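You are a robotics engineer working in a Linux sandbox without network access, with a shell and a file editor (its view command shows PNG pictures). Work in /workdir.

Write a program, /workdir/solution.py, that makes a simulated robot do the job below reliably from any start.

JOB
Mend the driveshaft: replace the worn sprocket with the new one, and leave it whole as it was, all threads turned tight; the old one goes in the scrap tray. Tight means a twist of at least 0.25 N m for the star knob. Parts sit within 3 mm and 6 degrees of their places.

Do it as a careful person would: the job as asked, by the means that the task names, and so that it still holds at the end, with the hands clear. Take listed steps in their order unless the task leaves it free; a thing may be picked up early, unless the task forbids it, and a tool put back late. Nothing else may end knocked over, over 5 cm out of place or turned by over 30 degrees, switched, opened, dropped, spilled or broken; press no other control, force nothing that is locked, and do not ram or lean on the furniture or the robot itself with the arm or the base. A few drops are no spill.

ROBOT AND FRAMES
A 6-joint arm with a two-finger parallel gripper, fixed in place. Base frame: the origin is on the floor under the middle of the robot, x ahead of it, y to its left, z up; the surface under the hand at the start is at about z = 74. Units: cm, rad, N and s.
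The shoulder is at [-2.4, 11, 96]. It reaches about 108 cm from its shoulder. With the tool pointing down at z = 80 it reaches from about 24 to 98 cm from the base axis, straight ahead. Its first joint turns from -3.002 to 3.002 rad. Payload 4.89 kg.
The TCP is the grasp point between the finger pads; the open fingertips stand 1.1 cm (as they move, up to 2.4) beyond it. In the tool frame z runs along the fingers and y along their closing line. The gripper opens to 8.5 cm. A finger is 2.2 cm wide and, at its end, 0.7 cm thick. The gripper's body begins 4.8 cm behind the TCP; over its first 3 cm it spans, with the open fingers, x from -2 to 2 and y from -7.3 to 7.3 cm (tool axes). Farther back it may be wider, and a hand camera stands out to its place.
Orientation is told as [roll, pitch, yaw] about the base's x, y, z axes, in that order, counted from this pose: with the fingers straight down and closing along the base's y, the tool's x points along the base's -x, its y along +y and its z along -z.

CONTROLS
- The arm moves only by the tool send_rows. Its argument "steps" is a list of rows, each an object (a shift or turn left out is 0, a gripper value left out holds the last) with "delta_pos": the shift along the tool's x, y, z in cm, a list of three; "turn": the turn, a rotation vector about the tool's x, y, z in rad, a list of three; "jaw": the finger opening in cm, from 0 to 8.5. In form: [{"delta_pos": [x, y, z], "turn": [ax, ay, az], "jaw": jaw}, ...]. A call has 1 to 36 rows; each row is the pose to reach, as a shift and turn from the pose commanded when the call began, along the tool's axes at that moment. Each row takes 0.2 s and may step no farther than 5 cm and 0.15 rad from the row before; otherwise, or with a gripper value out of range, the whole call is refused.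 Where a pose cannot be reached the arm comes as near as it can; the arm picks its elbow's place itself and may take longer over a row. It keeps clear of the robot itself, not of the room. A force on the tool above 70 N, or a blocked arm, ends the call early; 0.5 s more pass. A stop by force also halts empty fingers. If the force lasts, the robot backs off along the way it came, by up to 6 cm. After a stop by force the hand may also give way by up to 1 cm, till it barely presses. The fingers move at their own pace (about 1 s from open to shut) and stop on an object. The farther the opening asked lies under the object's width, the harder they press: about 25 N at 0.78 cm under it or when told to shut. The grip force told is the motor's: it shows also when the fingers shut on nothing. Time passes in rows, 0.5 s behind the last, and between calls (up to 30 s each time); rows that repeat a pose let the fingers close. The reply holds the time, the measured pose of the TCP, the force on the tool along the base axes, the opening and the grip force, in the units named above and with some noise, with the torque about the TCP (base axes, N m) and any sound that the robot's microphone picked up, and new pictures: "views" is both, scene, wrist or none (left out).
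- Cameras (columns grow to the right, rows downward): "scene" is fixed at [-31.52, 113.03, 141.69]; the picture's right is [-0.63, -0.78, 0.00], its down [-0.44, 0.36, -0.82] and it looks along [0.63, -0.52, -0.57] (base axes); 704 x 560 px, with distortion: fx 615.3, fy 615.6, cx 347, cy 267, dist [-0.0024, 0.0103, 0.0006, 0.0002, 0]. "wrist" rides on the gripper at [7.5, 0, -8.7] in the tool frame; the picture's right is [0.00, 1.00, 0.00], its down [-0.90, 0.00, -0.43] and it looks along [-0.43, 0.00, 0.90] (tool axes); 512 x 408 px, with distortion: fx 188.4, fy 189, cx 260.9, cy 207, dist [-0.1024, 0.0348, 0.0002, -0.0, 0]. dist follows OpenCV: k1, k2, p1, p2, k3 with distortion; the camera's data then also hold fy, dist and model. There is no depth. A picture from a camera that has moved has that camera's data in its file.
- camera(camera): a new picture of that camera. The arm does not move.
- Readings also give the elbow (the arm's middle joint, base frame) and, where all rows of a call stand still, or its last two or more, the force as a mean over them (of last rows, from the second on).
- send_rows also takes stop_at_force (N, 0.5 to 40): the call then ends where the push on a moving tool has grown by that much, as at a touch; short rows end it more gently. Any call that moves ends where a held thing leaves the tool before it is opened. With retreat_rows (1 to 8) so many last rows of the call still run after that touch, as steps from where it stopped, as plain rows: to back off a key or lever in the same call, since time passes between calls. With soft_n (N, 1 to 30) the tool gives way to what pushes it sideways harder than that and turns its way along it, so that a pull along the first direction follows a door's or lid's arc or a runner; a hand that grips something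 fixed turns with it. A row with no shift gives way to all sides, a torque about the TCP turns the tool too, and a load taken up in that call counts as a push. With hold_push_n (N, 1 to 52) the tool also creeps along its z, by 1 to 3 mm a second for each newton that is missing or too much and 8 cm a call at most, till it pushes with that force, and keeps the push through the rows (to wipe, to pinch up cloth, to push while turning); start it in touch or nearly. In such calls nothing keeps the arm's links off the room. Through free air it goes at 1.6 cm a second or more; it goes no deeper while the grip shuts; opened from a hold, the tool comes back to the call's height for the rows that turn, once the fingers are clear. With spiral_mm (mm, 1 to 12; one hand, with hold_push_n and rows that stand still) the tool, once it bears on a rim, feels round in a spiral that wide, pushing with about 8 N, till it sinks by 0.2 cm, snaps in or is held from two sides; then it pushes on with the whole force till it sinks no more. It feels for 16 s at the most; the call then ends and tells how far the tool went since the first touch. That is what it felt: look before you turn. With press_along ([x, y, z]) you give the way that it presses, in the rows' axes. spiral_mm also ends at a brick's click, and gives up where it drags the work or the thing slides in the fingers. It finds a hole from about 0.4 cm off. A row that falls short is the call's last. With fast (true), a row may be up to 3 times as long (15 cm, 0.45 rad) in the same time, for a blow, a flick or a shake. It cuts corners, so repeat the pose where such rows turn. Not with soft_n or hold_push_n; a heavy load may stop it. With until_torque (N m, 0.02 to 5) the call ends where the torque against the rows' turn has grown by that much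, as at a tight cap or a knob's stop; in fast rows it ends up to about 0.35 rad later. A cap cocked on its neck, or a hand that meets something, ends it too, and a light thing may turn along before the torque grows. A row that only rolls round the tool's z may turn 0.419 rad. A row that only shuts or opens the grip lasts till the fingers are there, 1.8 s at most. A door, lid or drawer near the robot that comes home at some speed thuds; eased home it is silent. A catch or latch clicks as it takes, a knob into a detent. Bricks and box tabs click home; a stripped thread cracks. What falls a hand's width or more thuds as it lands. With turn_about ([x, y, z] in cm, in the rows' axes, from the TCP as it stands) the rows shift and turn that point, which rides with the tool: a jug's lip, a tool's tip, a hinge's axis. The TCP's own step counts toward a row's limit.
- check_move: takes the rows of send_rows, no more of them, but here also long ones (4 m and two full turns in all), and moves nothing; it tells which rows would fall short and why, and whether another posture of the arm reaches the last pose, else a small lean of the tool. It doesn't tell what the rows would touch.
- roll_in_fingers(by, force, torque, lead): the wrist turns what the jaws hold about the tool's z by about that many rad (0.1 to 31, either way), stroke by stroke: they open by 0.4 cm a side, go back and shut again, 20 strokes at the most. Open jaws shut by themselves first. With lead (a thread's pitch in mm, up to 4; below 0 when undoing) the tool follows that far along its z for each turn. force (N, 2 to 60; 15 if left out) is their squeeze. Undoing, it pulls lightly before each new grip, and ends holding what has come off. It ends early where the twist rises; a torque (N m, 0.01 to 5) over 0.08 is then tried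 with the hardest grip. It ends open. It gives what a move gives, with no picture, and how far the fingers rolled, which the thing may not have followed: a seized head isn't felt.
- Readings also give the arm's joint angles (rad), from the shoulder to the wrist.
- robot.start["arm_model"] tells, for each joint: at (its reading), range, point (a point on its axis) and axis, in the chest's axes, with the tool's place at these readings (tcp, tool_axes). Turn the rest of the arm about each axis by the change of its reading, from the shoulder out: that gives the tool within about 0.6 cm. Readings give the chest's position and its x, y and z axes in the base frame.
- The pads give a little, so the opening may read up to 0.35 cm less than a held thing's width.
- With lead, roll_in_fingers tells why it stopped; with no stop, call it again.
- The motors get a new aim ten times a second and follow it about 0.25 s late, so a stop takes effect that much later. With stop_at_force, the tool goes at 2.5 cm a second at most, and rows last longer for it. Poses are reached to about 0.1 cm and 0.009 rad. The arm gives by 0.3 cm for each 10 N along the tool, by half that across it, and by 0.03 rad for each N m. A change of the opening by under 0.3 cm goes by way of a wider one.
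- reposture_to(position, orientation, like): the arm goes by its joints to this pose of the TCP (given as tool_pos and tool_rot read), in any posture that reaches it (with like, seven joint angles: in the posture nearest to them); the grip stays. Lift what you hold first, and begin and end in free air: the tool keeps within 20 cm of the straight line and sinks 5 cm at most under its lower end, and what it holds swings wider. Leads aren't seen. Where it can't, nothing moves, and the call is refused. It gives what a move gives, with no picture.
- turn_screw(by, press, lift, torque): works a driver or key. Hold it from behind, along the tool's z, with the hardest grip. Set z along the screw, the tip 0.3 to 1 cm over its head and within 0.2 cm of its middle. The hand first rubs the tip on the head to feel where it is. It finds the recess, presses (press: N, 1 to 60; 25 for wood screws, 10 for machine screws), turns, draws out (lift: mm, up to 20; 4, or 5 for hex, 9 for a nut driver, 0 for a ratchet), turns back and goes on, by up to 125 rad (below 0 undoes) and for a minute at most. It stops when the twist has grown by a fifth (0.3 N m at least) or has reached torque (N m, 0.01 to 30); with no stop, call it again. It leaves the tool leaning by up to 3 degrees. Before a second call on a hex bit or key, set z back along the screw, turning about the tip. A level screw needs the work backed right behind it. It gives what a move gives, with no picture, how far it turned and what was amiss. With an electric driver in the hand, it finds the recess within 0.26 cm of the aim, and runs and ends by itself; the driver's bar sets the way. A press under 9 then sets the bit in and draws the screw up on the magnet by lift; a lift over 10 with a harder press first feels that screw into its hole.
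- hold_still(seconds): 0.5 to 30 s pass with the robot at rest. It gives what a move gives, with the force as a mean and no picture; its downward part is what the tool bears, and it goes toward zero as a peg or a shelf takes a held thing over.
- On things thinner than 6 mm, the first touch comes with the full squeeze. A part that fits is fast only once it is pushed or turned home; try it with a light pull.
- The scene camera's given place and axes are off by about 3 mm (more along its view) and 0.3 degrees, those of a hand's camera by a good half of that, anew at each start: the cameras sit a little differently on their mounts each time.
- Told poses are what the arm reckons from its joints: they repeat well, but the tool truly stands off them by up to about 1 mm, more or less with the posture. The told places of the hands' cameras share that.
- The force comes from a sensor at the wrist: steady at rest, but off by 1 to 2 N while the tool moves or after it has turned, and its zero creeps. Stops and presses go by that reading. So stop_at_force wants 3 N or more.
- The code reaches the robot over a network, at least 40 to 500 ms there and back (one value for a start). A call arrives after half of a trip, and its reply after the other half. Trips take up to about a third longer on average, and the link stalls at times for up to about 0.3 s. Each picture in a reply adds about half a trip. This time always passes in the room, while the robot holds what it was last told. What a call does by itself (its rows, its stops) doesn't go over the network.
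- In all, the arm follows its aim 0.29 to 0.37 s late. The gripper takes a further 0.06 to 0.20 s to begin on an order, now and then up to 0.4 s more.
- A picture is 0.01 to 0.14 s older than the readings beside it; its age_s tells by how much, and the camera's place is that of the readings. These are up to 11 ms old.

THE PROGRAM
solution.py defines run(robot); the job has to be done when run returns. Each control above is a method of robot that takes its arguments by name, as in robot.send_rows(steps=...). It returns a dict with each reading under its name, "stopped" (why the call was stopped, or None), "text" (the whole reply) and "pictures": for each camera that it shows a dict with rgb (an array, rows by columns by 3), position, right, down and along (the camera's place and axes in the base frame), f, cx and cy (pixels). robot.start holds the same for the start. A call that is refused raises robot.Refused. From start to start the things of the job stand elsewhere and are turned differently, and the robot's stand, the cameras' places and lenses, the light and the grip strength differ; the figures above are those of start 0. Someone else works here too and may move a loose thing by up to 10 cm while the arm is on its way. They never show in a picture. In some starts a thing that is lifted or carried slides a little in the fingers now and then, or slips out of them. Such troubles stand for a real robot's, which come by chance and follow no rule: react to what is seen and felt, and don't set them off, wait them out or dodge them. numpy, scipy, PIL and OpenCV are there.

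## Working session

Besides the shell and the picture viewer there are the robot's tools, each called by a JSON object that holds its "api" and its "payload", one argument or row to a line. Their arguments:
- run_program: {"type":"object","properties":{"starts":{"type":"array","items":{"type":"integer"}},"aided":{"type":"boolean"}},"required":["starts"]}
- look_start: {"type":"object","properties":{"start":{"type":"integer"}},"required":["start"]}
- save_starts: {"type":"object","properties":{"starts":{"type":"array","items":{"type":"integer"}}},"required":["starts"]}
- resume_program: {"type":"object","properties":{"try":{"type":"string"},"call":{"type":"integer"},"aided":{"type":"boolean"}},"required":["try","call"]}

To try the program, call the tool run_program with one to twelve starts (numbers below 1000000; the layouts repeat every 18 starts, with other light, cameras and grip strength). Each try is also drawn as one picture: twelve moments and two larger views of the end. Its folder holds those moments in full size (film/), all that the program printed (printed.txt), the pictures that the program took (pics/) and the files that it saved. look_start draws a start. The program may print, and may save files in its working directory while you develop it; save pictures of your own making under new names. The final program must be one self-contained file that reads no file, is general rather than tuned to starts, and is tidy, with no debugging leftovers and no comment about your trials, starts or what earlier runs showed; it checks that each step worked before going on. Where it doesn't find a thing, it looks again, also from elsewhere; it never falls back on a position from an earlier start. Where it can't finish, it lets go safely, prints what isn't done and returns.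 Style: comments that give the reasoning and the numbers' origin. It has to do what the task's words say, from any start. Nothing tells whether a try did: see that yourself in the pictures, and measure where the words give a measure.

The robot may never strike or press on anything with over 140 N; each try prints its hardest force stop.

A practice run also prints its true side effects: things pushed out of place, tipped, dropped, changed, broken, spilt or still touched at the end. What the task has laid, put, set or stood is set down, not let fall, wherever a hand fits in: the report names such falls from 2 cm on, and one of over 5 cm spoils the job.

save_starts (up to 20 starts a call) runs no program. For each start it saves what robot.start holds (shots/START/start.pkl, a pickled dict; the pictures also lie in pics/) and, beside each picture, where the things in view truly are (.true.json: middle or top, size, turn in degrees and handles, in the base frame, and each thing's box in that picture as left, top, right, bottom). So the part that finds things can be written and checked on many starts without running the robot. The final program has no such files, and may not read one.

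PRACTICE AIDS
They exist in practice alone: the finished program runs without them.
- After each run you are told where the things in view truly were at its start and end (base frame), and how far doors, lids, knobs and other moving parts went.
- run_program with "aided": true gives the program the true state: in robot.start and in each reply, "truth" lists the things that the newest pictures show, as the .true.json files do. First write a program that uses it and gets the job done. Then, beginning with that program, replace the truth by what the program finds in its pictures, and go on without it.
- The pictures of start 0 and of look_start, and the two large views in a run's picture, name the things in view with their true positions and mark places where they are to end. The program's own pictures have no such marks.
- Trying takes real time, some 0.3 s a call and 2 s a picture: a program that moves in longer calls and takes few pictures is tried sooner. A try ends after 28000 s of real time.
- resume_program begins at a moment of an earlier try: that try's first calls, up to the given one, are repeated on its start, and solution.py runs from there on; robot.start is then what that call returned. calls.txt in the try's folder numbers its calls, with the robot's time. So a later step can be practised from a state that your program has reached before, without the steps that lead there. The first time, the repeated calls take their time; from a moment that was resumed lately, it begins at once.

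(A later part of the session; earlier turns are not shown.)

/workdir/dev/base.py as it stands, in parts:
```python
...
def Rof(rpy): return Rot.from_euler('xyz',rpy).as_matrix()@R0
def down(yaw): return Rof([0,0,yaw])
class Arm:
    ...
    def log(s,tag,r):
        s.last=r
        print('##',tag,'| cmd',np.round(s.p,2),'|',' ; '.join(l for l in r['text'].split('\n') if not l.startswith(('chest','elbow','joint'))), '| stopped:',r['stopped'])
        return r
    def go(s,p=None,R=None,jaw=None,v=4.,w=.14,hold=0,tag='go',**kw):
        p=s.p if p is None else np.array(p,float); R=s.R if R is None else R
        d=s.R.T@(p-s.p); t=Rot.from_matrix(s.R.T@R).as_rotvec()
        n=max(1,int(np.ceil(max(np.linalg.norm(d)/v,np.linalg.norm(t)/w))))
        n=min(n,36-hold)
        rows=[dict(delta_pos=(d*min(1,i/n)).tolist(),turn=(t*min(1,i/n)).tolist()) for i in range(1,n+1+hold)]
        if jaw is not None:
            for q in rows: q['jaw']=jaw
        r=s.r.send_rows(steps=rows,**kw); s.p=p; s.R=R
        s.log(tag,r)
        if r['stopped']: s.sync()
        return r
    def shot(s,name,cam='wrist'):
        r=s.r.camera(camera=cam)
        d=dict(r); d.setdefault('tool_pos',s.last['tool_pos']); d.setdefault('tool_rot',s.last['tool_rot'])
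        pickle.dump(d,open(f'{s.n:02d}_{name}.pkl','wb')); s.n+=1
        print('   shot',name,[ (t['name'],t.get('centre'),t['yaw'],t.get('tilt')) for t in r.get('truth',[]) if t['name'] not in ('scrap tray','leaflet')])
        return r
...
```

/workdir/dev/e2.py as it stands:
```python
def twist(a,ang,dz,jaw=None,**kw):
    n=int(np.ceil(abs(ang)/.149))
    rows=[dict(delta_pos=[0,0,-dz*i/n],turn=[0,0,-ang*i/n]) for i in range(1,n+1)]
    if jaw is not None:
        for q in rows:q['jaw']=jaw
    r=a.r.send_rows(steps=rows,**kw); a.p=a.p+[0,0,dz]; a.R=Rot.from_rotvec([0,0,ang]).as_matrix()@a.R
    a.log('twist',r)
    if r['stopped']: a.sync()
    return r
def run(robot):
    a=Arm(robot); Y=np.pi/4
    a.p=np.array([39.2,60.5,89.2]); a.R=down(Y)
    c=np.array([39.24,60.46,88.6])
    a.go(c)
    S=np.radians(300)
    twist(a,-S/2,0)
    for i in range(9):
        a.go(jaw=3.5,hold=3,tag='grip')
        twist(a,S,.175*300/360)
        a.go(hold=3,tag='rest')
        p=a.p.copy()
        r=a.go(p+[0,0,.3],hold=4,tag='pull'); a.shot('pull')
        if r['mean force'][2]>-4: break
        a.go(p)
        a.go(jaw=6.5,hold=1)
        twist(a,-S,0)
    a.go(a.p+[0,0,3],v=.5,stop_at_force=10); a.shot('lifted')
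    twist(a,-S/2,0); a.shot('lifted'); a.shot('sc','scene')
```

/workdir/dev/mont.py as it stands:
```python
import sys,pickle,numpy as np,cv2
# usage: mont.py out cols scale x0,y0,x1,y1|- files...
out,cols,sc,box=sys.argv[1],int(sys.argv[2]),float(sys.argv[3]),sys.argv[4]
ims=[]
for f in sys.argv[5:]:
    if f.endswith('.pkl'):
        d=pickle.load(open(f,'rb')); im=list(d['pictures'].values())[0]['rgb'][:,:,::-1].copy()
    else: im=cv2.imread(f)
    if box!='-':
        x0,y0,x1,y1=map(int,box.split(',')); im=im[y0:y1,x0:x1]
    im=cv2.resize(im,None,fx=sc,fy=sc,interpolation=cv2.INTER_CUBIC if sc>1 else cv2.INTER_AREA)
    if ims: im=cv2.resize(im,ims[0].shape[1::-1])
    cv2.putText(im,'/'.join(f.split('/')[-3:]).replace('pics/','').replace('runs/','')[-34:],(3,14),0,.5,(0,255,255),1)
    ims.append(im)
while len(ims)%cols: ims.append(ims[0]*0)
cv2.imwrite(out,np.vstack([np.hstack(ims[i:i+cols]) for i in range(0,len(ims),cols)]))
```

```bash
cd /workdir; cut -c1-330 runs/003*/printed.txt
```

```text
## go | cmd [39.24 60.46 88.6 ] | t: 29.8 ; tool_pos: [39.23, 60.49, 88.61] ; tool_rot: [0.002, 0.002, 0.787] ; contact_force: [0.1, 0.9, 0.4] ; ft_torque: [-0.12, 0.02, 0.01] ; width: 8.52 ; grasp_force: 0.1 | stopped: None
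## twist | cmd [39.24 60.46 88.6 ] | t: 34.1 ; tool_pos: [39.23, 60.47, 88.61] ; tool_rot: [-0.003, 0.002, -1.831] ; contact_force: [-2.7, -2.0, 1.9] ; ft_torque: [0.26, -0.41, -0.15] ; width: 8.52 ; grasp_force: 0.0 | stopped: None
## grip | cmd [39.24 60.46 88.6 ] | t: 36.4 ; tool_pos: [39.25, 60.46, 88.63] ; tool_rot: [-0.003, 0.002, -1.831] ; contact_force: [-1.2, -2.9, 1.9] ; mean force: [-2.18, -1.97, 2.35] ; ft_torque: [0.34, -0.61, -0.21] ; width: 4.44 ; grasp_force: 21.2 | stopped: None
## twist | cmd [39.24 60.46 88.75] | t: 44.3 ; tool_pos: [39.2, 60.45, 88.76] ; tool_rot: [-0.002, 0.0, -2.878] ; contact_force: [-0.4, 0.8, -0.4] ; ft_torque: [0.08, 0.26, 0.09] ; width: 4.44 ; grasp_force: 21.7 | stopped: None
## rest | cmd [39.24 60.46 88.75] | t: 45.8 ; tool_pos: [39.2, 60.45, 88.76] ; tool_rot: [0.0, 0.0, -2.88] ; contact_force: [1.9, 0.0, -0.2] ; mean force: [1.18, 1.59, -1.03] ; ft_torque: [-0.32, 0.11, 0.05] ; width: 4.44 ; grasp_force: 21.7 | stopped: None
## pull | cmd [39.24 60.46 89.05] | t: 47.5 ; tool_pos: [39.21, 60.45, 88.76] ; tool_rot: [-0.002, 0.0, -2.88] ; contact_force: [2.1, 2.0, -10.2] ; mean force: [1.46, 2.12, -8.29] ; ft_torque: [-0.46, 0.01, 0.07] ; width: 4.44 ; grasp_force: 21.4 | stopped: None
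   shot pull [('new sprocket', [27.7, 41.4, 76.2], 132.0, 0), ('spacer collar', [39.2, 60.5, 84.9], -45.0, 0), ('star knob', [39.2, 60.5, 87.5], -105.0, 0), ('worn sprocket', [39.2, 60.5, 81.7], -45.0, 0)]
## go | cmd [39.24 60.46 88.75] | t: 48.5 ; tool_pos: [39.2, 60.46, 88.76] ; tool_rot: [0.0, 0.0, -2.88] ; contact_force: [0.5, -0.8, -0.9] ; ft_torque: [-0.13, 0.46, 0.03] ; width: 4.44 ; grasp_force: 21.6 | stopped: None
## go | cmd [39.24 60.46 88.75] | t: 50.0 ; tool_pos: [39.2, 60.45, 88.76] ; tool_rot: [0.0, 0.0, -2.88] ; contact_force: [0.9, 1.8, -1.3] ; mean force: [0.91, 1.74, -1.55] ; ft_torque: [-0.22, 0.14, 0.09] ; width: 6.53 ; grasp_force: 0.0 | stopped: None
## twist | cmd [39.24 60.46 88.75] | t: 57.8 ; tool_pos: [39.22, 60.44, 88.77] ; tool_rot: [0.0, -0.002, -1.832] ; contact_force: [-2.8, -1.6, 1.2] ; ft_torque: [0.21, -0.43, -0.17] ; width: 6.53 ; grasp_force: 0.1 | stopped: None
## grip | cmd [39.24 60.46 88.75] | t: 59.9 ; tool_pos: [39.23, 60.44, 88.79] ; tool_rot: [0.0, -0.002, -1.832] ; contact_force: [-1.3, -1.2, 1.4] ; mean force: [-2.62, -1.9, 1.88] ; ft_torque: [0.47, -0.04, -0.2] ; width: 4.44 ; grasp_force: 19.6 | stopped: None
## twist | cmd [39.24 60.46 88.89] | t: 67.8 ; tool_pos: [39.21, 60.47, 88.94] ; tool_rot: [0.0, -0.002, -2.881] ; contact_force: [1.2, 2.0, -1.3] ; ft_torque: [-0.27, 0.21, 0.04] ; width: 4.44 ; grasp_force: 19.9 | stopped: None
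## rest | cmd [39.24 60.46 88.89] | t: 69.3 ; tool_pos: [39.21, 60.47, 88.94] ; tool_rot: [0.0, -0.002, -2.881] ; contact_force: [1.3, 1.7, -1.4] ; mean force: [1.33, 1.67, -1.35] ; ft_torque: [-0.23, 0.22, 0.07] ; width: 4.44 ; grasp_force: 20.0 | stopped: None
## pull | cmd [39.24 60.46 89.19] | t: 71.0 ; tool_pos: [39.21, 60.47, 88.95] ; tool_rot: [0.0, -0.002, -2.881] ; contact_force: [1.1, 1.3, -10.2] ; mean force: [1.58, 2.07, -9.16] ; ft_torque: [-0.2, 0.19, 0.07] ; width: 4.44 ; grasp_force: 19.4 | stopped: None
   shot pull [('new sprocket', [27.7, 41.4, 76.2], 132.0, 0), ('spacer collar', [39.2, 60.5, 84.9], -45.0, 0), ('star knob', [39.2, 60.5, 87.6], -165.0, 0), ('worn sprocket', [39.2, 60.5, 81.7], -45.0, 0)]
## go | cmd [39.24 60.46 88.89] | t: 72.0 ; tool_pos: [39.21, 60.47, 88.94] ; tool_rot: [0.0, -0.002, -2.881] ; contact_force: [0.9, 0.6, -2.9] ; ft_torque: [-0.22, 0.3, 0.07] ; width: 4.44 ; grasp_force: 20.4 | stopped: None
## go | cmd [39.24 60.46 88.89] | t: 73.4 ; tool_pos: [39.21, 60.47, 88.95] ; tool_rot: [0.0, -0.002, -2.881] ; contact_force: [1.1, 1.2, -1.4] ; mean force: [1.21, 1.52, -1.67] ; ft_torque: [-0.14, 0.19, 0.08] ; width: 6.55 ; grasp_force: 0.0 | stopped: None
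## twist | cmd [39.24 60.46 88.89] | t: 81.3 ; tool_pos: [39.22, 60.45, 88.95] ; tool_rot: [-0.002, 0.001, -1.835] ; contact_force: [-2.1, -1.9, 0.9] ; ft_torque: [0.24, -0.34, -0.17] ; width: 6.55 ; grasp_force: 0.2 | stopped: None
## grip | cmd [39.24 60.46 88.89] | t: 83.8 ; tool_pos: [39.23, 60.44, 88.97] ; tool_rot: [-0.002, 0.002, -1.836] ; contact_force: [-2.2, -2.3, 1.5] ; mean force: [-2.24, -1.93, 1.44] ; ft_torque: [0.3, -0.33, -0.17] ; width: 4.44 ; grasp_force: 24.2 | stopped: None
## twist | cmd [39.24 60.46 89.04] | t: 91.7 ; tool_pos: [39.22, 60.46, 89.1] ; tool_rot: [-0.002, 0.002, -2.878] ; contact_force: [0.9, 1.4, -0.8] ; ft_torque: [-0.18, 0.14, 0.04] ; width: 4.44 ; grasp_force: 24.9 | stopped: None
## rest | cmd [39.24 60.46 89.04] | t: 93.2 ; tool_pos: [39.22, 60.46, 89.1] ; tool_rot: [-0.002, 0.002, -2.876] ; contact_force: [1.2, 1.4, -0.9] ; mean force: [1.11, 1.39, -1.12] ; ft_torque: [-0.18, 0.19, 0.07] ; width: 4.44 ; grasp_force: 24.2 | stopped: None
## pull | cmd [39.24 60.46 89.34] | t: 94.9 ; tool_pos: [39.22, 60.46, 89.1] ; tool_rot: [-0.002, 0.002, -2.876] ; contact_force: [0.6, 1.4, -10.1] ; mean force: [1.63, 1.76, -8.82] ; ft_torque: [-0.21, 0.11, 0.07] ; width: 4.44 ; grasp_force: 24.0 | stopped: None
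   shot pull [('new sprocket', [27.7, 41.4, 76.2], 132.0, 0), ('spacer collar', [39.2, 60.5, 84.9], -45.0, 0), ('star knob', [39.2, 60.5, 87.8], 135.0, 0), ('worn sprocket', [39.2, 60.5, 81.7], -45.0, 0)]
## go | cmd [39.24 60.46 89.04] | t: 95.9 ; tool_pos: [39.22, 60.46, 89.1] ; tool_rot: [-0.002, 0.002, -2.876] ; contact_force: [0.8, 0.2, -2.6] ; ft_torque: [-0.18, 0.26, 0.06] ; width: 4.44 ; grasp_force: 24.6 | stopped: None
## go | cmd [39.24 60.46 89.04] | t: 97.4 ; tool_pos: [39.22, 60.46, 89.1] ; tool_rot: [-0.002, 0.002, -2.876] ; contact_force: [1.7, 1.5, -1.0] ; mean force: [1.18, 1.2, -1.4] ; ft_torque: [-0.19, 0.26, 0.08] ; width: 6.53 ; grasp_force: 0.0 | stopped: None
## twist | cmd [39.24 60.46 89.04] | t: 105.2 ; tool_pos: [39.26, 60.48, 89.09] ; tool_rot: [-0.002, -0.002, -1.831] ; contact_force: [-2.9, -2.6, 1.7] ; ft_torque: [0.34, -0.44, -0.17] ; width: 6.53 ; grasp_force: 0.0 | stopped: None
## grip | cmd [39.24 60.46 89.04] | t: 107.3 ; tool_pos: [39.25, 60.49, 89.1] ; tool_rot: [-0.004, -0.002, -1.831] ; contact_force: [-3.4, -1.8, 1.8] ; mean force: [-3.1, -1.99, 2.05] ; ft_torque: [0.26, -0.42, -0.17] ; width: 4.44 ; grasp_force: 19.8 | stopped: None
## twist | cmd [39.24 60.46 89.18] | t: 115.2 ; tool_pos: [39.25, 60.47, 89.24] ; tool_rot: [-0.004, -0.002, -2.88] ; contact_force: [0.4, 1.4, -1.0] ; ft_torque: [-0.18, 0.1, 0.04] ; width: 4.44 ; grasp_force: 20.0 | stopped: None
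## rest | cmd [39.24 60.46 89.18] | t: 116.7 ; tool_pos: [39.25, 60.47, 89.24] ; tool_rot: [-0.004, -0.002, -2.88] ; contact_force: [0.8, 1.2, -1.6] ; mean force: [0.69, 1.13, -1.36] ; ft_torque: [-0.16, 0.14, 0.07] ; width: 4.44 ; grasp_force: 20.2 | stopped: None
## pull | cmd [39.24 60.46 89.48] | t: 118.4 ; tool_pos: [39.25, 60.48, 89.24] ; tool_rot: [-0.004, -0.002, -2.88] ; contact_force: [0.7, 0.5, -10.3] ; mean force: [0.98, 1.33, -8.96] ; ft_torque: [-0.09, 0.13, 0.07] ; width: 4.44 ; grasp_force: 20.2 | stopped: None
   shot pull [('new sprocket', [27.7, 41.4, 76.2], 132.0, 0), ('spacer collar', [39.2, 60.5, 84.9], -45.0, 0), ('star knob', [39.2, 60.5, 87.9], 75.0, 0), ('worn sprocket', [39.2, 60.5, 81.7], -45.0, 0)]
## go | cmd [39.24 60.46 89.18] | t: 119.4 ; tool_pos: [39.25, 60.48, 89.24] ; tool_rot: [-0.004, -0.002, -2.88] ; contact_force: [-0.3, 0.3, -2.7] ; ft_torque: [-0.2, 0.12, 0.07] ; width: 4.44 ; grasp_force: 19.9 | stopped: None
## go | cmd [39.24 60.46 89.18] | t: 121.1 ; tool_pos: [39.25, 60.48, 89.24] ; tool_rot: [-0.004, -0.002, -2.88] ; contact_force: [0.7, 1.4, -0.7] ; mean force: [0.65, 1.1, -1.53] ; ft_torque: [-0.18, 0.13, 0.08] ; width: 6.55 ; grasp_force: 0.1 | stopped: None
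## twist | cmd [39.24 60.46 89.18] | t: 128.9 ; tool_pos: [39.27, 60.46, 89.24] ; tool_rot: [-0.003, -0.002, -1.831] ; contact_force: [-1.9, -1.8, 1.8] ; ft_torque: [0.24, -0.3, -0.16] ; width: 6.55 ; grasp_force: 0.0 | stopped: None
## grip | cmd [39.24 60.46 89.18] | t: 130.8 ; tool_pos: [39.24, 60.47, 89.26] ; tool_rot: [-0.005, -0.002, -1.831] ; contact_force: [-3.9, -1.5, 2.1] ; mean force: [-3.21, -1.84, 2.06] ; ft_torque: [0.27, -0.37, -0.17] ; width: 4.44 ; grasp_force: 19.8 | stopped: None
## twist | cmd [39.24 60.46 89.33] | t: 138.7 ; tool_pos: [39.24, 60.47, 89.41] ; tool_rot: [-0.005, 0.0, -2.882] ; contact_force: [0.8, 1.6, -1.5] ; ft_torque: [-0.22, 0.15, 0.06] ; width: 4.44 ; grasp_force: 19.8 | stopped: None
## rest | cmd [39.24 60.46 89.33] | t: 140.2 ; tool_pos: [39.24, 60.47, 89.41] ; tool_rot: [-0.005, 0.0, -2.883] ; contact_force: [0.7, 1.5, -1.8] ; mean force: [0.91, 1.54, -1.71] ; ft_torque: [-0.21, 0.11, 0.09] ; width: 4.44 ; grasp_force: 20.3 | stopped: None
## pull | cmd [39.24 60.46 89.63] | t: 141.9 ; tool_pos: [39.24, 60.47, 89.41] ; tool_rot: [-0.005, 0.0, -2.883] ; contact_force: [0.9, 1.4, -7.9] ; mean force: [1.14, 1.84, -7.16] ; ft_torque: [-0.21, 0.15, 0.07] ; width: 4.44 ; grasp_force: 24.2 | stopped: None
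   shot pull [('new sprocket', [27.7, 41.4, 76.2], 132.0, 0), ('spacer collar', [39.2, 60.5, 84.9], -45.0, 0), ('star knob', [39.2, 60.5, 88.1], 15.0, 0), ('worn sprocket', [39.2, 60.5, 81.7], -45.0, 0)]
## go | cmd [39.24 60.46 89.33] | t: 142.9 ; tool_pos: [39.24, 60.47, 89.41] ; tool_rot: [-0.005, 0.0, -2.883] ; contact_force: [0.1, 1.1, -3.0] ; ft_torque: [-0.26, 0.12, 0.07] ; width: 4.44 ; grasp_force: 25.0 | stopped: None
## go | cmd [39.24 60.46 89.33] | t: 144.3 ; tool_pos: [39.23, 60.49, 89.33] ; tool_rot: [-0.005, 0.0, -2.883] ; contact_force: [0.8, 1.7, -1.4] ; mean force: [0.76, 1.61, -1.76] ; ft_torque: [-0.21, 0.14, 0.07] ; width: 6.53 ; grasp_force: 0.0 | stopped: None
## twist | cmd [39.24 60.46 89.33] | t: 152.2 ; tool_pos: [39.27, 60.48, 89.38] ; tool_rot: [-0.002, 0.002, -1.833] ; contact_force: [-2.8, -2.4, 1.2] ; ft_torque: [0.3, -0.43, -0.18] ; width: 6.53 ; grasp_force: 0.1 | stopped: None
## grip | cmd [39.24 60.46 89.33] | t: 154.1 ; tool_pos: [39.25, 60.49, 89.39] ; tool_rot: [-0.003, 0.002, -1.833] ; contact_force: [-4.1, -1.7, 2.3] ; mean force: [-3.49, -1.85, 1.96] ; ft_torque: [0.29, -0.4, -0.18] ; width: 4.44 ; grasp_force: 19.4 | stopped: None
## twist | cmd [39.24 60.46 89.47] | t: 162.0 ; tool_pos: [39.28, 60.48, 89.53] ; tool_rot: [-0.004, 0.002, -2.88] ; contact_force: [0.7, 1.7, -1.3] ; ft_torque: [-0.2, 0.13, 0.05] ; width: 4.44 ; grasp_force: 19.5 | stopped: None
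## rest | cmd [39.24 60.46 89.47] | t: 163.5 ; tool_pos: [39.28, 60.48, 89.53] ; tool_rot: [-0.004, 0.002, -2.88] ; contact_force: [0.7, 1.5, -1.0] ; mean force: [0.69, 1.5, -1.1] ; ft_torque: [-0.17, 0.13, 0.09] ; width: 4.44 ; grasp_force: 20.2 | stopped: None
## pull | cmd [39.24 60.46 89.77] | t: 165.2 ; tool_pos: [39.28, 60.49, 89.53] ; tool_rot: [-0.004, 0.002, -2.88] ; contact_force: [0.4, 1.2, -10.0] ; mean force: [0.97, 1.74, -8.85] ; ft_torque: [-0.18, 0.1, 0.08] ; width: 4.44 ; grasp_force: 20.0 | stopped: None
   shot pull [('new sprocket', [27.7, 41.4, 76.2], 132.0, 0), ('spacer collar', [39.2, 60.5, 84.9], -45.0, 0), ('star knob', [39.2, 60.5, 88.2], -45.0, 0), ('worn sprocket', [39.2, 60.5, 81.7], -45.0, 0)]
## go | cmd [39.24 60.46 89.47] | t: 166.2 ; tool_pos: [39.28, 60.49, 89.53] ; tool_rot: [-0.004, 0.002, -2.88] ; contact_force: [-0.2, 0.5, -2.9] ; ft_torque: [-0.2, 0.13, 0.08] ; width: 4.44 ; grasp_force: 20.0 | stopped: None
## go | cmd [39.24 60.46 89.47] | t: 167.8 ; tool_pos: [39.28, 60.49, 89.53] ; tool_rot: [-0.004, 0.002, -2.88] ; contact_force: [1.1, 1.7, -1.1] ; mean force: [0.55, 1.55, -1.56] ; ft_torque: [-0.22, 0.19, 0.06] ; width: 6.55 ; grasp_force: 0.1 | stopped: None
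## twist | cmd [39.24 60.46 89.47] | t: 175.7 ; tool_pos: [39.3, 60.47, 89.53] ; tool_rot: [-0.005, 0.002, -1.834] ; contact_force: [-2.8, -2.6, 1.0] ; ft_torque: [0.35, -0.42, -0.17] ; width: 6.55 ; grasp_force: 0.1 | stopped: None
## grip | cmd [39.24 60.46 89.47] | t: 178.2 ; tool_pos: [39.26, 60.49, 89.56] ; tool_rot: [0.002, -0.002, -1.834] ; contact_force: [-3.2, -2.2, 4.2] ; mean force: [-3.26, -2.08, 2.96] ; ft_torque: [0.28, -0.39, -0.17] ; width: 4.44 ; grasp_force: 24.4 | stopped: None
## twist | cmd [39.24 60.46 89.62] | t: 186.1 ; tool_pos: [39.27, 60.47, 89.63] ; tool_rot: [0.002, 0.0, -2.88] ; contact_force: [0.3, 1.8, -1.3] ; ft_torque: [-0.22, 0.09, 0.07] ; width: 4.44 ; grasp_force: 24.6 | stopped: None
## rest | cmd [39.24 60.46 89.62] | t: 187.6 ; tool_pos: [39.27, 60.47, 89.63] ; tool_rot: [0.002, 0.0, -2.88] ; contact_force: [0.3, 1.4, -0.9] ; mean force: [0.26, 1.62, -1.02] ; ft_torque: [-0.2, 0.09, 0.08] ; width: 4.44 ; grasp_force: 24.3 | stopped: None
## pull | cmd [39.24 60.46 89.92] | t: 189.3 ; tool_pos: [39.25, 60.48, 89.91] ; tool_rot: [0.002, 0.0, -2.88] ; contact_force: [0.2, 1.4, -1.8] ; mean force: [0.68, 1.39, -1.7] ; ft_torque: [-0.18, 0.07, 0.06] ; width: 4.44 ; grasp_force: 24.5 | stopped: None
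   shot pull [('new sprocket', [27.7, 41.4, 76.2], 132.0, 0), ('spacer collar', [39.2, 60.5, 84.9], -45.0, 0), ('star knob', [39.3, 60.5, 88.6], -105.0, 0), ('worn sprocket', [39.2, 60.5, 81.7], -45.0, 0)]
## go | cmd [39.24 60.46 92.92] | t: 191.3 ; tool_pos: [39.24, 60.46, 92.91] ; tool_rot: [0.002, 0.0, -2.88] ; contact_force: [0.1, 0.5, -1.0] ; ft_torque: [-0.08, 0.03, 0.0] ; width: 4.44 ; grasp_force: 24.7 | stopped: None
   shot lifted [('new sprocket', [27.7, 41.4, 76.2], 132.0, 0), ('spacer collar', [39.2, 60.5, 84.9], -45.0, 0), ('star knob', [39.3, 60.5, 91.6], -105.0, 0), ('worn sprocket', [39.2, 60.5, 81.7], -45.0, 0)]
## twist | cmd [39.24 60.46 92.92] | t: 195.7 ; tool_pos: [39.25, 60.46, 92.93] ; tool_rot: [0.0, -0.001, 0.787] ; contact_force: [-1.5, -1.1, 0.2] ; ft_torque: [0.14, -0.24, -0.07] ; width: 4.44 ; grasp_force: 24.6 | stopped: None
   shot lifted [('new sprocket', [27.7, 41.4, 76.2], 132.0, 0), ('spacer collar', [39.2, 60.5, 84.9], -45.0, 0), ('star knob', [39.3, 60.5, 91.6], 105.0, 0), ('worn sprocket', [39.2, 60.5, 81.7], -45.0, 0)]
   shot sc [('new sprocket', [27.7, 41.4, 76.2], 132.0, 0), ('spacer collar', [39.2, 60.5, 84.9], -45.0, 0), ('star knob', [39.3, 60.5, 91.6], 105.0, 0), ('worn sprocket', [39.2, 60.5, 81.7], -45.0, 0)]
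```

```bash
cd /workdir; python3 - <<'EOF'
s=open('dev/base.py').read()
i=s.index("        print('##'"); j=s.index('\n',i)
s=s[:i]+"""        print(tag,'t%.0f'%r['t'],'cmd',np.round(s.p,2),'p',r['tool_pos'],'r',r['tool_rot'],'F',r.get('mean force',r['contact_force']),'T',r['ft_torque'],'w',r['width'],r['grasp_force'],r['stopped'] or '',[l for l in r['text'].split('\\n') if not l.startswith(('chest','elbow','joint','t:','tool_','contact','mean f','ft_','width','grasp','stopped'))] or '')"""+s[j:]
s=s.replace("[ (t['name'],t.get('centre'),t['yaw'],t.get('tilt'))","*[ '%s %s %s %s;'%(t['name'][:4],t.get('centre'),t['yaw'],t.get('tilt'))")
e=open('dev/e2.py').read()
s+=e[:e.index('def run')]
open('dev/base.py','w').write(s)
EOF
cat > dev/e3.py <<'EOF'
def views(a,name,c,z):
    Y=np.pi/4
    for k in (1,-1,0):
        if k==-1: a.go([c[0],c[1],z],down(Y))
        a.go([c[0],c[1],z],down(Y+k*np.pi/2),hold=2); a.shot(name)
def run(robot):
    a=Arm(robot); Y=np.pi/4
    c=np.array([39.24,60.46,0]); u=np.array([np.cos(Y),np.sin(Y),0]); v=np.array([-u[1],u[0],0]); Z=np.array([0,0,1.])
    K=c-14*u+14*v; C=c-16*u+4*v
    a.go(K+93*Z,down(Y)); a.go(K+78*Z); a.go(K+76*Z,v=.15,stop_at_force=4,tag='set')
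    a.go(jaw=8.5,hold=1); a.shot('knobdown'); views(a,'knob',K,81)
    a.go(K+93*Z)
    views(a,'collar',c,90)
    a.go(c+86.6*Z); a.shot('collar'); a.go(jaw=3,hold=3,tag='grip'); a.shot('collargrip')
    a.go(c+92*Z,v=.4,stop_at_force=10); a.shot('collarup')
    a.go(C+92*Z); a.go(C+78*Z); a.shot('collarheld'); a.go(C+76*Z,v=.15,stop_at_force=4,tag='set')
    a.go(jaw=8.5,hold=1); a.shot('collardown'); views(a,'collardown',C,81)
    a.go(C+93*Z)
    views(a,'worn',c,90)
    a.go(c+84.4*Z,stop_at_force=6); a.shot('worn'); a.go(jaw=3,hold=3,tag='grip'); a.shot('worngrip')
    a.go(c+94*Z,v=.4,stop_at_force=15); a.shot('wornup')
    T=np.array([18.4,86.3,0])
    a.go(T+94*Z); a.go(T+81*Z);a.go(T+78*Z,v=.15,stop_at_force=4,tag='set')
    a.go(jaw=8.5,hold=1); a.go(T+93*Z); a.shot('tray')
    views(a,'shaft',c,90)
    a.go(c-6*u+88*Z); a.shot('shaftside')
    a.go(c-4*u+88*Z,Rof([0,-.7,Y])); a.shot('shaftside'); a.shot('sc','scene')
    a.go(c-6*u+93*Z,down(Y))
EOF
cat dev/base.py dev/e3.py > solution.py
```

```text
(no output)
```

{"api": "resume_program", "payload": {
  "try": "003_start0",
  "call": 58,
  "aided": true
}}

```text
start 0: the program ran to its end; ended at 237 s after 72 calls; force stops 2, the hardest at 105 N; side effects: none; picture: runs/004_start0/film.png
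truly, at the start (base frame, cm): new sprocket middle [36.5, 43.2, 76.2], turned 131.0 degrees; spacer collar middle [39.2, 60.5, 84.9], turned -45.0 degrees; star knob middle [39.2, 60.5, 87.3], turned -45.0 degrees; worn sprocket middle [39.2, 60.5, 81.7], turned -45.0 degrees; scrap tray top [18.4, 86.3, 74.4], turned -45.0 degrees
truly, at the end (base frame, cm): new sprocket middle [27.7, 41.4, 76.2], turned 132.0 degrees; spacer collar middle [39.2, 60.5, 84.9], turned -45.0 degrees; star knob middle [39.2, 60.5, 87.9], turned -51.0 degrees; worn sprocket middle [39.2, 60.5, 81.7], turned -45.0 degrees; scrap tray top [18.4, 86.3, 74.4], turned -45.0 degrees; scrap tray middle [18.4, 86.3, 75.5], turned -45.0 degrees
] w 8.52 0.1  ['stops so far: 2, the hardest at 105 N']
go t218 cmd [18.4 86.3 93. ] p [29.85, 85.78, 95.77] r [0.007, -0.04, -0.147] F [-0.2, -0.1, -0.7] T [0.0, -0.04, -0.03] w 8.52 0.0  ['stops so far: 2, the hardest at 105 N']
   shot tray new  [27.7, 41.4, 76.2] 132.0 0; spac [39.2, 60.5, 84.9] -45.0 0; star [39.2, 60.5, 87.9] -51.0 0; worn [39.2, 60.5, 81.7] -45.0 0;
go t222 cmd [39.24 60.46 90.  ] p [21.69, 53.65, 92.48] r [-0.044, -0.002, 1.428] F [1.58, 0.85, -1.36] T [-0.15, 0.3, 0.09] w 8.52 0.0  ['stops so far: 2, the hardest at 105 N']
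   shot shaft new  [27.7, 41.4, 76.2] 132.0 0; spac [39.2, 60.5, 84.9] -45.0 0; star [39.2, 60.5, 87.9] -51.0 0; worn [39.2, 60.5, 81.7] -45.0 0;
go t225 cmd [39.24 60.46 90.  ] p [21.7, 53.64, 92.47] r [0.002, -0.037, -0.145] F [0.2, -0.1, -0.3] T [0.0, 0.02, -0.01] w 8.52 0.1  ['stops so far: 2, the hardest at 105 N']
go t228 cmd [39.24 60.46 90.  ] p [21.72, 53.64, 92.5] r [0.038, 0.007, -1.716] F [-1.38, -1.16, 1.02] T [0.12, -0.2, -0.09] w 8.52 0.1  ['stops so far: 2, the hardest at 105 N']
   shot shaft new  [27.7, 41.4, 76.2] 132.0 0; spac [39.2, 60.5, 84.9] -45.0 0; star [39.2, 60.5, 87.9] -51.0 0; worn [39.2, 60.5, 81.7] -45.0 0;
go t232 cmd [39.24 60.46 90.  ] p [21.72, 53.62, 92.5] r [0.005, -0.038, -0.143] F [-0.23, -0.13, -0.11] T [0.0, -0.03, -0.01] w 8.52 0.1  ['stops so far: 2, the hardest at 105 N']
   shot shaft new  [27.7, 41.4, 76.2] 132.0 0; spac [39.2, 60.5, 84.9] -45.0 0; star [39.2, 60.5, 87.9] -51.0 0; worn [39.2, 60.5, 81.7] -45.0 0;
go t233 cmd [35.   56.22 88.  ] p [15.83, 54.54, 90.21] r [0.005, -0.04, -0.143] F [0.2, 0.3, 0.2] T [-0.03, 0.02, 0.0] w 8.52 0.0  ['stops so far: 2, the hardest at 105 N']
   shot shaftside new  [27.7, 41.4, 76.2] 132.0 0; spac [39.2, 60.5, 84.9] -45.0 0; star [39.2, 60.5, 87.9] -51.0 0; worn [39.2, 60.5, 81.7] -45.0 0;
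go t235 cmd [36.41 57.63 88.  ] p [17.84, 54.18, 90.39] r [0.005, -0.736, -0.148] F [-0.6, -0.3, 1.2] T [0.01, 0.01, -0.04] w 8.52 0.0  ['stops so far: 2, the hardest at 105 N']
   shot shaftside new  [27.7, 41.4, 76.2] 132.0 0; spac [39.2, 60.5, 84.9] -45.0 0; star [39.2, 60.5, 87.9] -51.0 0; worn [39.2, 60.5, 81.7] -45.0 0;
   shot sc new  [27.7, 41.4, 76.2] 132.0 0; spac [39.2, 60.5, 84.9] -45.0 0; star [39.2, 60.5, 87.9] -51.0 0; worn [39.2, 60.5, 81.7] -45.0 0;
go t237 cmd [35.   56.22 93.  ] p [15.64, 54.51, 95.24] r [0.0, -0.047, -0.141] F [0.2, -0.6, -0.2] T [0.08, 0.01, -0.03] w 8.52 0.1  ['stops so far: 2, the hardest at 105 N']
```

```bash
cd /workdir; grep -A3 -E '^(set|grip)' runs/004*/printed.txt | cut -c1-300; ls runs/004*
```

```text
set t134 cmd [19.44 60.46 76.  ] p [39.16, 60.46, 89.13] r [0.066, 0.005, -1.501] F [24.6, 4.8, 3.9] T [-0.13, 0.26, 0.0] w 4.51 21.6 stopped in row 1: the force on the tool changed by as much as was asked; the commanded pose now lies on the row's line, as far along as the tool got ['stops so far: 1
go t136 cmd [39.16 60.46 89.13] p [39.11, 60.44, 89.11] r [0.063, 0.005, -1.501] F [0.14, 0.18, -0.02] T [0.02, -0.05, 0.0] w 8.52 0.0  ['stops so far: 1, the hardest at 105 N']
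   shot knobdown new  [27.7, 41.4, 76.2] 132.0 0; spac [39.2, 60.5, 84.9] -45.0 0; star [39.2, 60.5, 87.9] 94.0 0; worn [39.2, 60.5, 81.7] -45.0 0;
go t138 cmd [19.44 60.46 81.  ] p [33.19, 60.29, 86.82] r [0.044, 0.019, -2.108] F [-2.6, -3.1, 2.4] T [0.08, -0.16, -0.15] w 8.52 0.0  ['out of reach, approached as far as the arm can: row 5 (row 5: joint 6 at its end (1 is at the shoulder); short by 0.6 cm and 0.07 rad)', 'stops so far: 1, the har
--
grip t154 cmd [39.24 60.46 86.6 ] p [22.34, 59.92, 89.35] r [0.012, -0.041, -0.384] F [0.65, 0.23, -0.16] T [-0.04, 0.13, 0.09] w 3.05 0.0  ['stops so far: 2, the hardest at 105 N']
   shot collargrip new  [27.7, 41.4, 76.2] 132.0 0; spac [39.2, 60.5, 84.9] -45.0 0; star [39.2, 60.5, 87.9] -51.0 0; worn [39.2, 60.5, 81.7] -45.0 0;
go t158 cmd [39.24 60.46 92.  ] p [22.11, 59.98, 94.77] r [0.012, -0.041, -0.384] F [0.2, 0.5, -0.8] T [-0.07, 0.01, -0.04] w 3.05 0.1  ['stops so far: 2, the hardest at 105 N']
   shot collarup new  [27.7, 41.4, 76.2] 132.0 0; spac [39.2, 60.5, 84.9] -45.0 0; star [39.2, 60.5, 87.9] -51.0 0; worn [39.2, 60.5, 81.7] -45.0 0;
--
set t165 cmd [25.1  51.97 76.  ] p [9.48, 69.47, 78.12] r [0.01, -0.044, -0.386] F [-0.4, -0.4, 0.1] T [0.05, -0.05, 0.0] w 3.05 0.0  ['stops so far: 2, the hardest at 105 N']
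go t166 cmd [25.1  51.97 76.  ] p [9.45, 69.51, 78.14] r [0.01, -0.044, -0.386] F [-0.03, -0.42, -0.2] T [0.06, -0.02, 0.0] w 8.52 0.1  ['stops so far: 2, the hardest at 105 N']
   shot collardown new  [27.7, 41.4, 76.2] 132.0 0; spac [39.2, 60.5, 84.9] -45.0 0; star [39.2, 60.5, 87.9] -51.0 0; worn [39.2, 60.5, 81.7] -45.0 0;
go t170 cmd [25.1  51.97 81.  ] p [9.26, 69.59, 83.12] r [-0.045, -0.011, 1.189] F [1.59, 1.08, -1.95] T [-0.11, 0.26, 0.07] w 8.52 0.1  ['stops so far: 2, the hardest at 105 N']
--
grip t200 cmd [39.24 60.46 84.4 ] p [24.49, 63.31, 87.19] r [-0.003, -0.04, -0.145] F [0.0, -0.19, 0.36] T [0.04, -0.05, 0.01] w 3.05 0.0  ['stops so far: 2, the hardest at 105 N']
   shot worngrip new  [27.7, 41.4, 76.2] 132.0 0; spac [39.2, 60.5, 84.9] -45.0 0; star [39.2, 60.5, 87.9] -51.0 0; worn [39.2, 60.5, 81.7] -45.0 0;
go t206 cmd [39.24 60.46 94.  ] p [24.11, 63.33, 96.78] r [-0.003, -0.04, -0.145] F [-0.1, -0.6, -0.4] T [0.08, -0.02, -0.02] w 3.07 0.0  ['stops so far: 2, the hardest at 105 N']
   shot wornup new  [27.7, 41.4, 76.2] 132.0 0; spac [39.2, 60.5, 84.9] -45.0 0; star [39.2, 60.5, 87.9] -51.0 0; worn [39.2, 60.5, 81.7] -45.0 0;
--
set t214 cmd [18.4 86.3 78. ] p [30.48, 85.76, 80.77] r [0.003, -0.04, -0.147] F [0.4, 0.2, 0.4] T [-0.04, 0.04, 0.01] w 3.05 0.1  ['stops so far: 2, the hardest at 105 N']
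go t216 cmd [18.4 86.3 78. ] p [30.49, 85.76, 80.78] r [0.003, -0.04, -0.147] F [0.12, 0.08, 0.57] T [0.0, 0.03, 0.01] w 8.52 0.1  ['stops so far: 2, the hardest at 105 N']
go t218 cmd [18.4 86.3 93. ] p [29.85, 85.78, 95.77] r [0.007, -0.04, -0.147] F [-0.2, -0.1, -0.7] T [0.0, -0.04, -0.03] w 8.52 0.0  ['stops so far: 2, the hardest at 105 N']
   shot tray new  [27.7, 41.4, 76.2] 132.0 0; spac [39.2, 60.5, 84.9] -45.0 0; star [39.2, 60.5, 87.9] -51.0 0; worn [39.2, 60.5, 81.7] -45.0 0;
00_knobdown.pkl
01_knob.pkl
02_knob.pkl
03_knob.pkl
04_collar.pkl
05_collar.pkl
06_collar.pkl
07_collar.pkl
08_collargrip.pkl
09_collarup.pkl
10_collarheld.pkl
11_collardown.pkl
12_collardown.pkl
13_collardown.pkl
14_collardown.pkl
15_worn.pkl
16_worn.pkl
17_worn.pkl
18_worn.pkl
19_worngrip.pkl
20_wornup.pkl
21_tray.pkl
22_shaft.pkl
23_shaft.pkl
24_shaft.pkl
25_shaftside.pkl
26_shaftside.pkl
27_sc.pkl
calls.txt
film
film.png
pics
printed.txt
solution.py
```

```bash
cd /workdir; tail -5 runs/003*/calls.txt; sed -i "s/        if r\['stopped'\]: s.sync()/        if r['stopped']:\n            s.sync(); assert kw, 'unexpected stop'/" dev/base.py; cat dev/base.py dev/e3.py > solution.py
```

```text
79 191.3 s send_rows
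80 191.3 s camera
81 195.7 s send_rows
82 195.7 s camera
83 195.8 s camera
```

{"api": "resume_program", "payload": {
  "try": "003_start0",
  "call": 81,
  "aided": true
}}

```text
start 0: the program ran to its end; ended at 317 s after 72 calls; force stops 0; side effects: none; picture: runs/005_start0/film.png
truly, at the start (base frame, cm): new sprocket middle [36.5, 43.2, 76.2], turned 131.0 degrees; spacer collar middle [39.2, 60.5, 84.9], turned -45.0 degrees; star knob middle [39.2, 60.5, 87.3], turned -45.0 degrees; worn sprocket middle [39.2, 60.5, 81.7], turned -45.0 degrees; scrap tray top [18.4, 86.3, 74.4], turned -45.0 degrees
truly, at the end (base frame, cm): new sprocket middle [27.7, 41.4, 76.2], turned 132.0 degrees; spacer collar middle [25.1, 52.0, 75.0], turned -45.0 degrees; star knob middle [19.3, 60.4, 75.4], turned 105.0 degrees; worn sprocket middle [18.4, 86.3, 76.6], turned -45.0 degrees; scrap tray top [18.4, 86.3, 74.4], turned -45.0 degrees; leaflet middle [58.2, 83.9, 87.3], turned -60.0 degrees; scrap tray middle [18.4, 86.3, 75.5], turned -45.0 degrees
d [18.4 86.3 78. ] p [18.37, 86.28, 79.32] r [0.002, 0.0, 0.79] F [0.4, -0.8, -2.8] T [0.11, 0.05, 0.0] w 5.11 25.1 stopped in row 14: the force on the tool changed by as much as was asked; the commanded pose now lies on the row's line, as far along as the tool got 
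go t297 cmd [18.37 86.28 79.32] p [18.37, 86.28, 79.31] r [0.002, 0.0, 0.79] F [0.35, -0.46, -0.71] T [0.04, 0.02, 0.0] w 8.47 0.1  
go t298 cmd [18.4 86.3 93. ] p [18.33, 86.27, 92.99] r [0.002, 0.0, 0.79] F [0.4, -0.6, -0.8] T [0.07, 0.05, -0.02] w 8.47 0.1  
   shot tray new  [27.7, 41.4, 76.2] 132.0 0; spac [25.1, 52.0, 75.0] -45.0 0; star [19.3, 60.4, 75.4] 105.0 0; worn [18.4, 86.3, 76.6] -45.0 0;
go t302 cmd [39.24 60.46 90.  ] p [39.11, 60.42, 90.06] r [0.002, 0.0, 2.353] F [1.65, 0.81, -1.15] T [-0.23, 0.23, 0.05] w 8.47 0.0  
   shot shaft new  [27.7, 41.4, 76.2] 132.0 0; spac [25.1, 52.0, 75.0] -45.0 0; star [19.3, 60.4, 75.4] 105.0 0; worn [18.4, 86.3, 76.6] -45.0 0;
go t305 cmd [39.24 60.46 90.  ] p [39.12, 60.41, 90.05] r [0.002, 0.002, 0.785] F [-0.1, -0.1, -0.7] T [0.01, 0.0, -0.02] w 8.47 0.0  
go t308 cmd [39.24 60.46 90.  ] p [39.13, 60.42, 90.05] r [0.0, 0.002, -0.784] F [-1.17, -1.44, 0.62] T [0.18, -0.21, -0.12] w 8.47 0.1  
   shot shaft new  [27.7, 41.4, 76.2] 132.0 0; spac [25.1, 52.0, 75.0] -45.0 0; star [19.3, 60.4, 75.4] 105.0 0; worn [18.4, 86.3, 76.6] -45.0 0;
go t312 cmd [39.24 60.46 90.  ] p [39.13, 60.41, 90.05] r [0.002, 0.001, 0.78] F [-0.02, -0.37, -0.71] T [0.02, 0.0, -0.02] w 8.47 0.0  
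   shot shaft new  [27.7, 41.4, 76.2] 132.0 0; spac [25.1, 52.0, 75.0] -45.0 0; star [19.3, 60.4, 75.4] 105.0 0; worn [18.4, 86.3, 76.6] -45.0 0;
go t313 cmd [35.   56.22 88.  ] p [34.88, 56.2, 88.04] r [0.001, -0.002, 0.78] F [0.6, -0.1, -0.4] T [0.01, 0.08, -0.02] w 8.47 0.1  
   shot shaftside new  [27.7, 41.4, 76.2] 132.0 0; spac [25.1, 52.0, 75.0] -45.0 0; star [19.3, 60.4, 75.4] 105.0 0; worn [18.4, 86.3, 76.6] -45.0 0;
go t315 cmd [36.41 57.63 88.  ] p [36.33, 57.6, 88.05] r [-0.002, -0.7, 0.784] F [-0.4, -0.2, 1.8] T [-0.12, 0.06, -0.1] w 8.47 0.1  
   shot shaftside new  [27.7, 41.4, 76.2] 132.0 0; spac [25.1, 52.0, 75.0] -45.0 0; star [19.3, 60.4, 75.4] 105.0 0; worn [18.4, 86.3, 76.6] -45.0 0;
   shot sc new  [27.7, 41.4, 76.2] 132.0 0; spac [25.1, 52.0, 75.0] -45.0 0; star [19.3, 60.4, 75.4] 105.0 0; worn [18.4, 86.3, 76.6] -45.0 0;
go t317 cmd [35.   56.22 93.  ] p [34.89, 56.14, 93.1] r [0.002, 0.0, 0.782] F [0.6, -0.1, -0.5] T [0.02, 0.09, -0.04] w 8.47 0.0
```

```bash
cd /workdir; grep -A3 -E '^(set|grip)' runs/005*/printed.txt | cut -c1-300; ls runs/005* | tr '\n' ' '; tail -3 runs/005*/calls.txt
```

```text
set t202 cmd [19.44 60.46 76.  ] p [19.34, 60.44, 76.83] r [0.0, -0.002, 0.789] F [0.0, 0.2, 0.0] T [0.0, -0.03, 0.01] w 4.44 24.6 stopped in row 11: the force on the tool changed by as much as was asked; the commanded pose now lies on the row's line, as far along as the tool got 
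go t203 cmd [19.34 60.44 76.83] p [19.34, 60.44, 76.82] r [0.0, -0.002, 0.789] F [-0.06, 0.29, 0.03] T [-0.02, 0.0, 0.01] w 8.52 0.1  
   shot knobdown new  [27.7, 41.4, 76.2] 132.0 0; spac [39.2, 60.5, 84.9] -45.0 0; star [19.3, 60.4, 75.4] 105.0 0; worn [39.2, 60.5, 81.7] -45.0 0;
go t207 cmd [19.44 60.46 81.  ] p [19.45, 60.48, 80.98] r [0.002, 0.0, 2.347] F [0.79, 1.15, -1.73] T [-0.16, 0.12, 0.06] w 8.52 0.0  
--
grip t236 cmd [39.24 60.46 86.6 ] p [39.27, 60.44, 86.54] r [0.002, 0.004, 0.777] F [-1.62, 0.88, -0.39] T [0.08, 0.0, 0.0] w 4.37 24.9  
   shot collargrip new  [27.7, 41.4, 76.2] 132.0 0; spac [39.3, 60.4, 84.9] -45.0 0; star [19.3, 60.4, 75.4] 105.0 0; worn [39.3, 60.4, 81.7] -45.0 0;
go t239 cmd [39.24 60.46 92.  ] p [39.32, 60.42, 91.92] r [-0.002, 0.004, 0.777] F [-0.4, -0.6, -2.3] T [0.09, -0.06, -0.02] w 4.37 25.0  
   shot collarup new  [27.7, 41.4, 76.2] 132.0 0; spac [39.3, 60.4, 90.3] -45.0 0; star [19.3, 60.4, 75.4] 105.0 0; worn [39.3, 60.4, 81.7] -45.0 0;
--
set t246 cmd [25.1  51.97 76.  ] p [25.06, 51.98, 76.63] r [0.0, 0.004, 0.777] F [0.0, -0.1, -0.2] T [0.02, -0.01, -0.02] w 4.37 25.2 stopped in row 12: the force on the tool changed by as much as was asked; the commanded pose now lies on the row's line, as far along as the tool got 
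go t248 cmd [25.06 51.98 76.63] p [25.06, 51.98, 76.63] r [0.0, 0.004, 0.777] F [-0.22, 0.0, -0.23] T [-0.04, -0.05, -0.01] w 8.52 0.0  
   shot collardown new  [27.7, 41.4, 76.2] 132.0 0; spac [25.1, 52.0, 75.0] -45.0 0; star [19.3, 60.4, 75.4] 105.0 0; worn [39.3, 60.4, 81.7] -45.0 0;
go t251 cmd [25.1  51.97 81.  ] p [25.14, 51.93, 81.02] r [-0.002, 0.0, 2.357] F [0.87, 0.67, -1.54] T [-0.09, 0.18, 0.05] w 8.52 0.0  
--
grip t282 cmd [39.24 60.46 84.4 ] p [39.28, 60.49, 84.41] r [0.002, 0.0, 0.79] F [0.57, -0.34, 0.04] T [0.05, 0.06, 0.01] w 5.11 24.5  
   shot worngrip new  [27.7, 41.4, 76.2] 132.0 0; spac [25.1, 52.0, 75.0] -45.0 0; star [19.3, 60.4, 75.4] 105.0 0; worn [39.3, 60.4, 81.7] -45.0 0;
go t288 cmd [39.24 60.46 94.  ] p [39.26, 60.46, 94.04] r [0.002, 0.0, 0.79] F [0.1, 0.5, -2.8] T [-0.08, 0.01, -0.01] w 5.11 24.9  
   shot wornup new  [27.7, 41.4, 76.2] 132.0 0; spac [25.1, 52.0, 75.0] -45.0 0; star [19.3, 60.4, 75.4] 105.0 0; worn [39.2, 60.4, 91.3] -45.0 0;
--
set t295 cmd [18.4 86.3 78. ] p [18.37, 86.28, 79.32] r [0.002, 0.0, 0.79] F [0.4, -0.8, -2.8] T [0.11, 0.05, 0.0] w 5.11 25.1 stopped in row 14: the force on the tool changed by as much as was asked; the commanded pose now lies on the row's line, as far along as the tool got 
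go t297 cmd [18.37 86.28 79.32] p [18.37, 86.28, 79.31] r [0.002, 0.0, 0.79] F [0.35, -0.46, -0.71] T [0.04, 0.02, 0.0] w 8.47 0.1  
go t298 cmd [18.4 86.3 93. ] p [18.33, 86.27, 92.99] r [0.002, 0.0, 0.79] F [0.4, -0.6, -0.8] T [0.07, 0.05, -0.02] w 8.47 0.1  
   shot tray new  [27.7, 41.4, 76.2] 132.0 0; spac [25.1, 52.0, 75.0] -45.0 0; star [19.3, 60.4, 75.4] 105.0 0; worn [18.4, 86.3, 76.6] -45.0 0;
00_knobdown.pkl 01_knob.pkl 02_knob.pkl 03_knob.pkl 04_collar.pkl 05_collar.pkl 06_collar.pkl 07_collar.pkl 08_collargrip.pkl 09_collarup.pkl 10_collarheld.pkl 11_collardown.pkl 12_collardown.pkl 13_collardown.pkl 14_collardown.pkl 15_worn.pkl 16_worn.pkl 17_worn.pkl 18_worn.pkl 19_worngrip.pkl 20_wornup.pkl 21_tray.pkl 22_shaft.pkl 23_shaft.pkl 24_shaft.pkl 25_shaftside.pkl 26_shaftside.pkl 27_sc.pkl calls.txt film film.png pics printed.txt solution.py 151 315.2 s camera
152 315.4 s camera
153 317.2 s send_rows
```

```bash
cd /workdir/runs/005*; python3 ../../dev/mont.py /tmp/a.png 4 3 180,140,340,300 00*pkl 01*pkl 03*pkl 06*pkl 07*pkl 08*pkl 09*pkl 10*pkl 11*pkl 12*pkl 13*pkl 14*pkl;  python3 ../../dev/mont.py /tmp/b.png 3 2.5 130,80,390,320 17*pkl 18*pkl 19*pkl 20*pkl 21*pkl 22*pkl 24*pkl 25*pkl 26*pkl
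```

```text
(no output)
```

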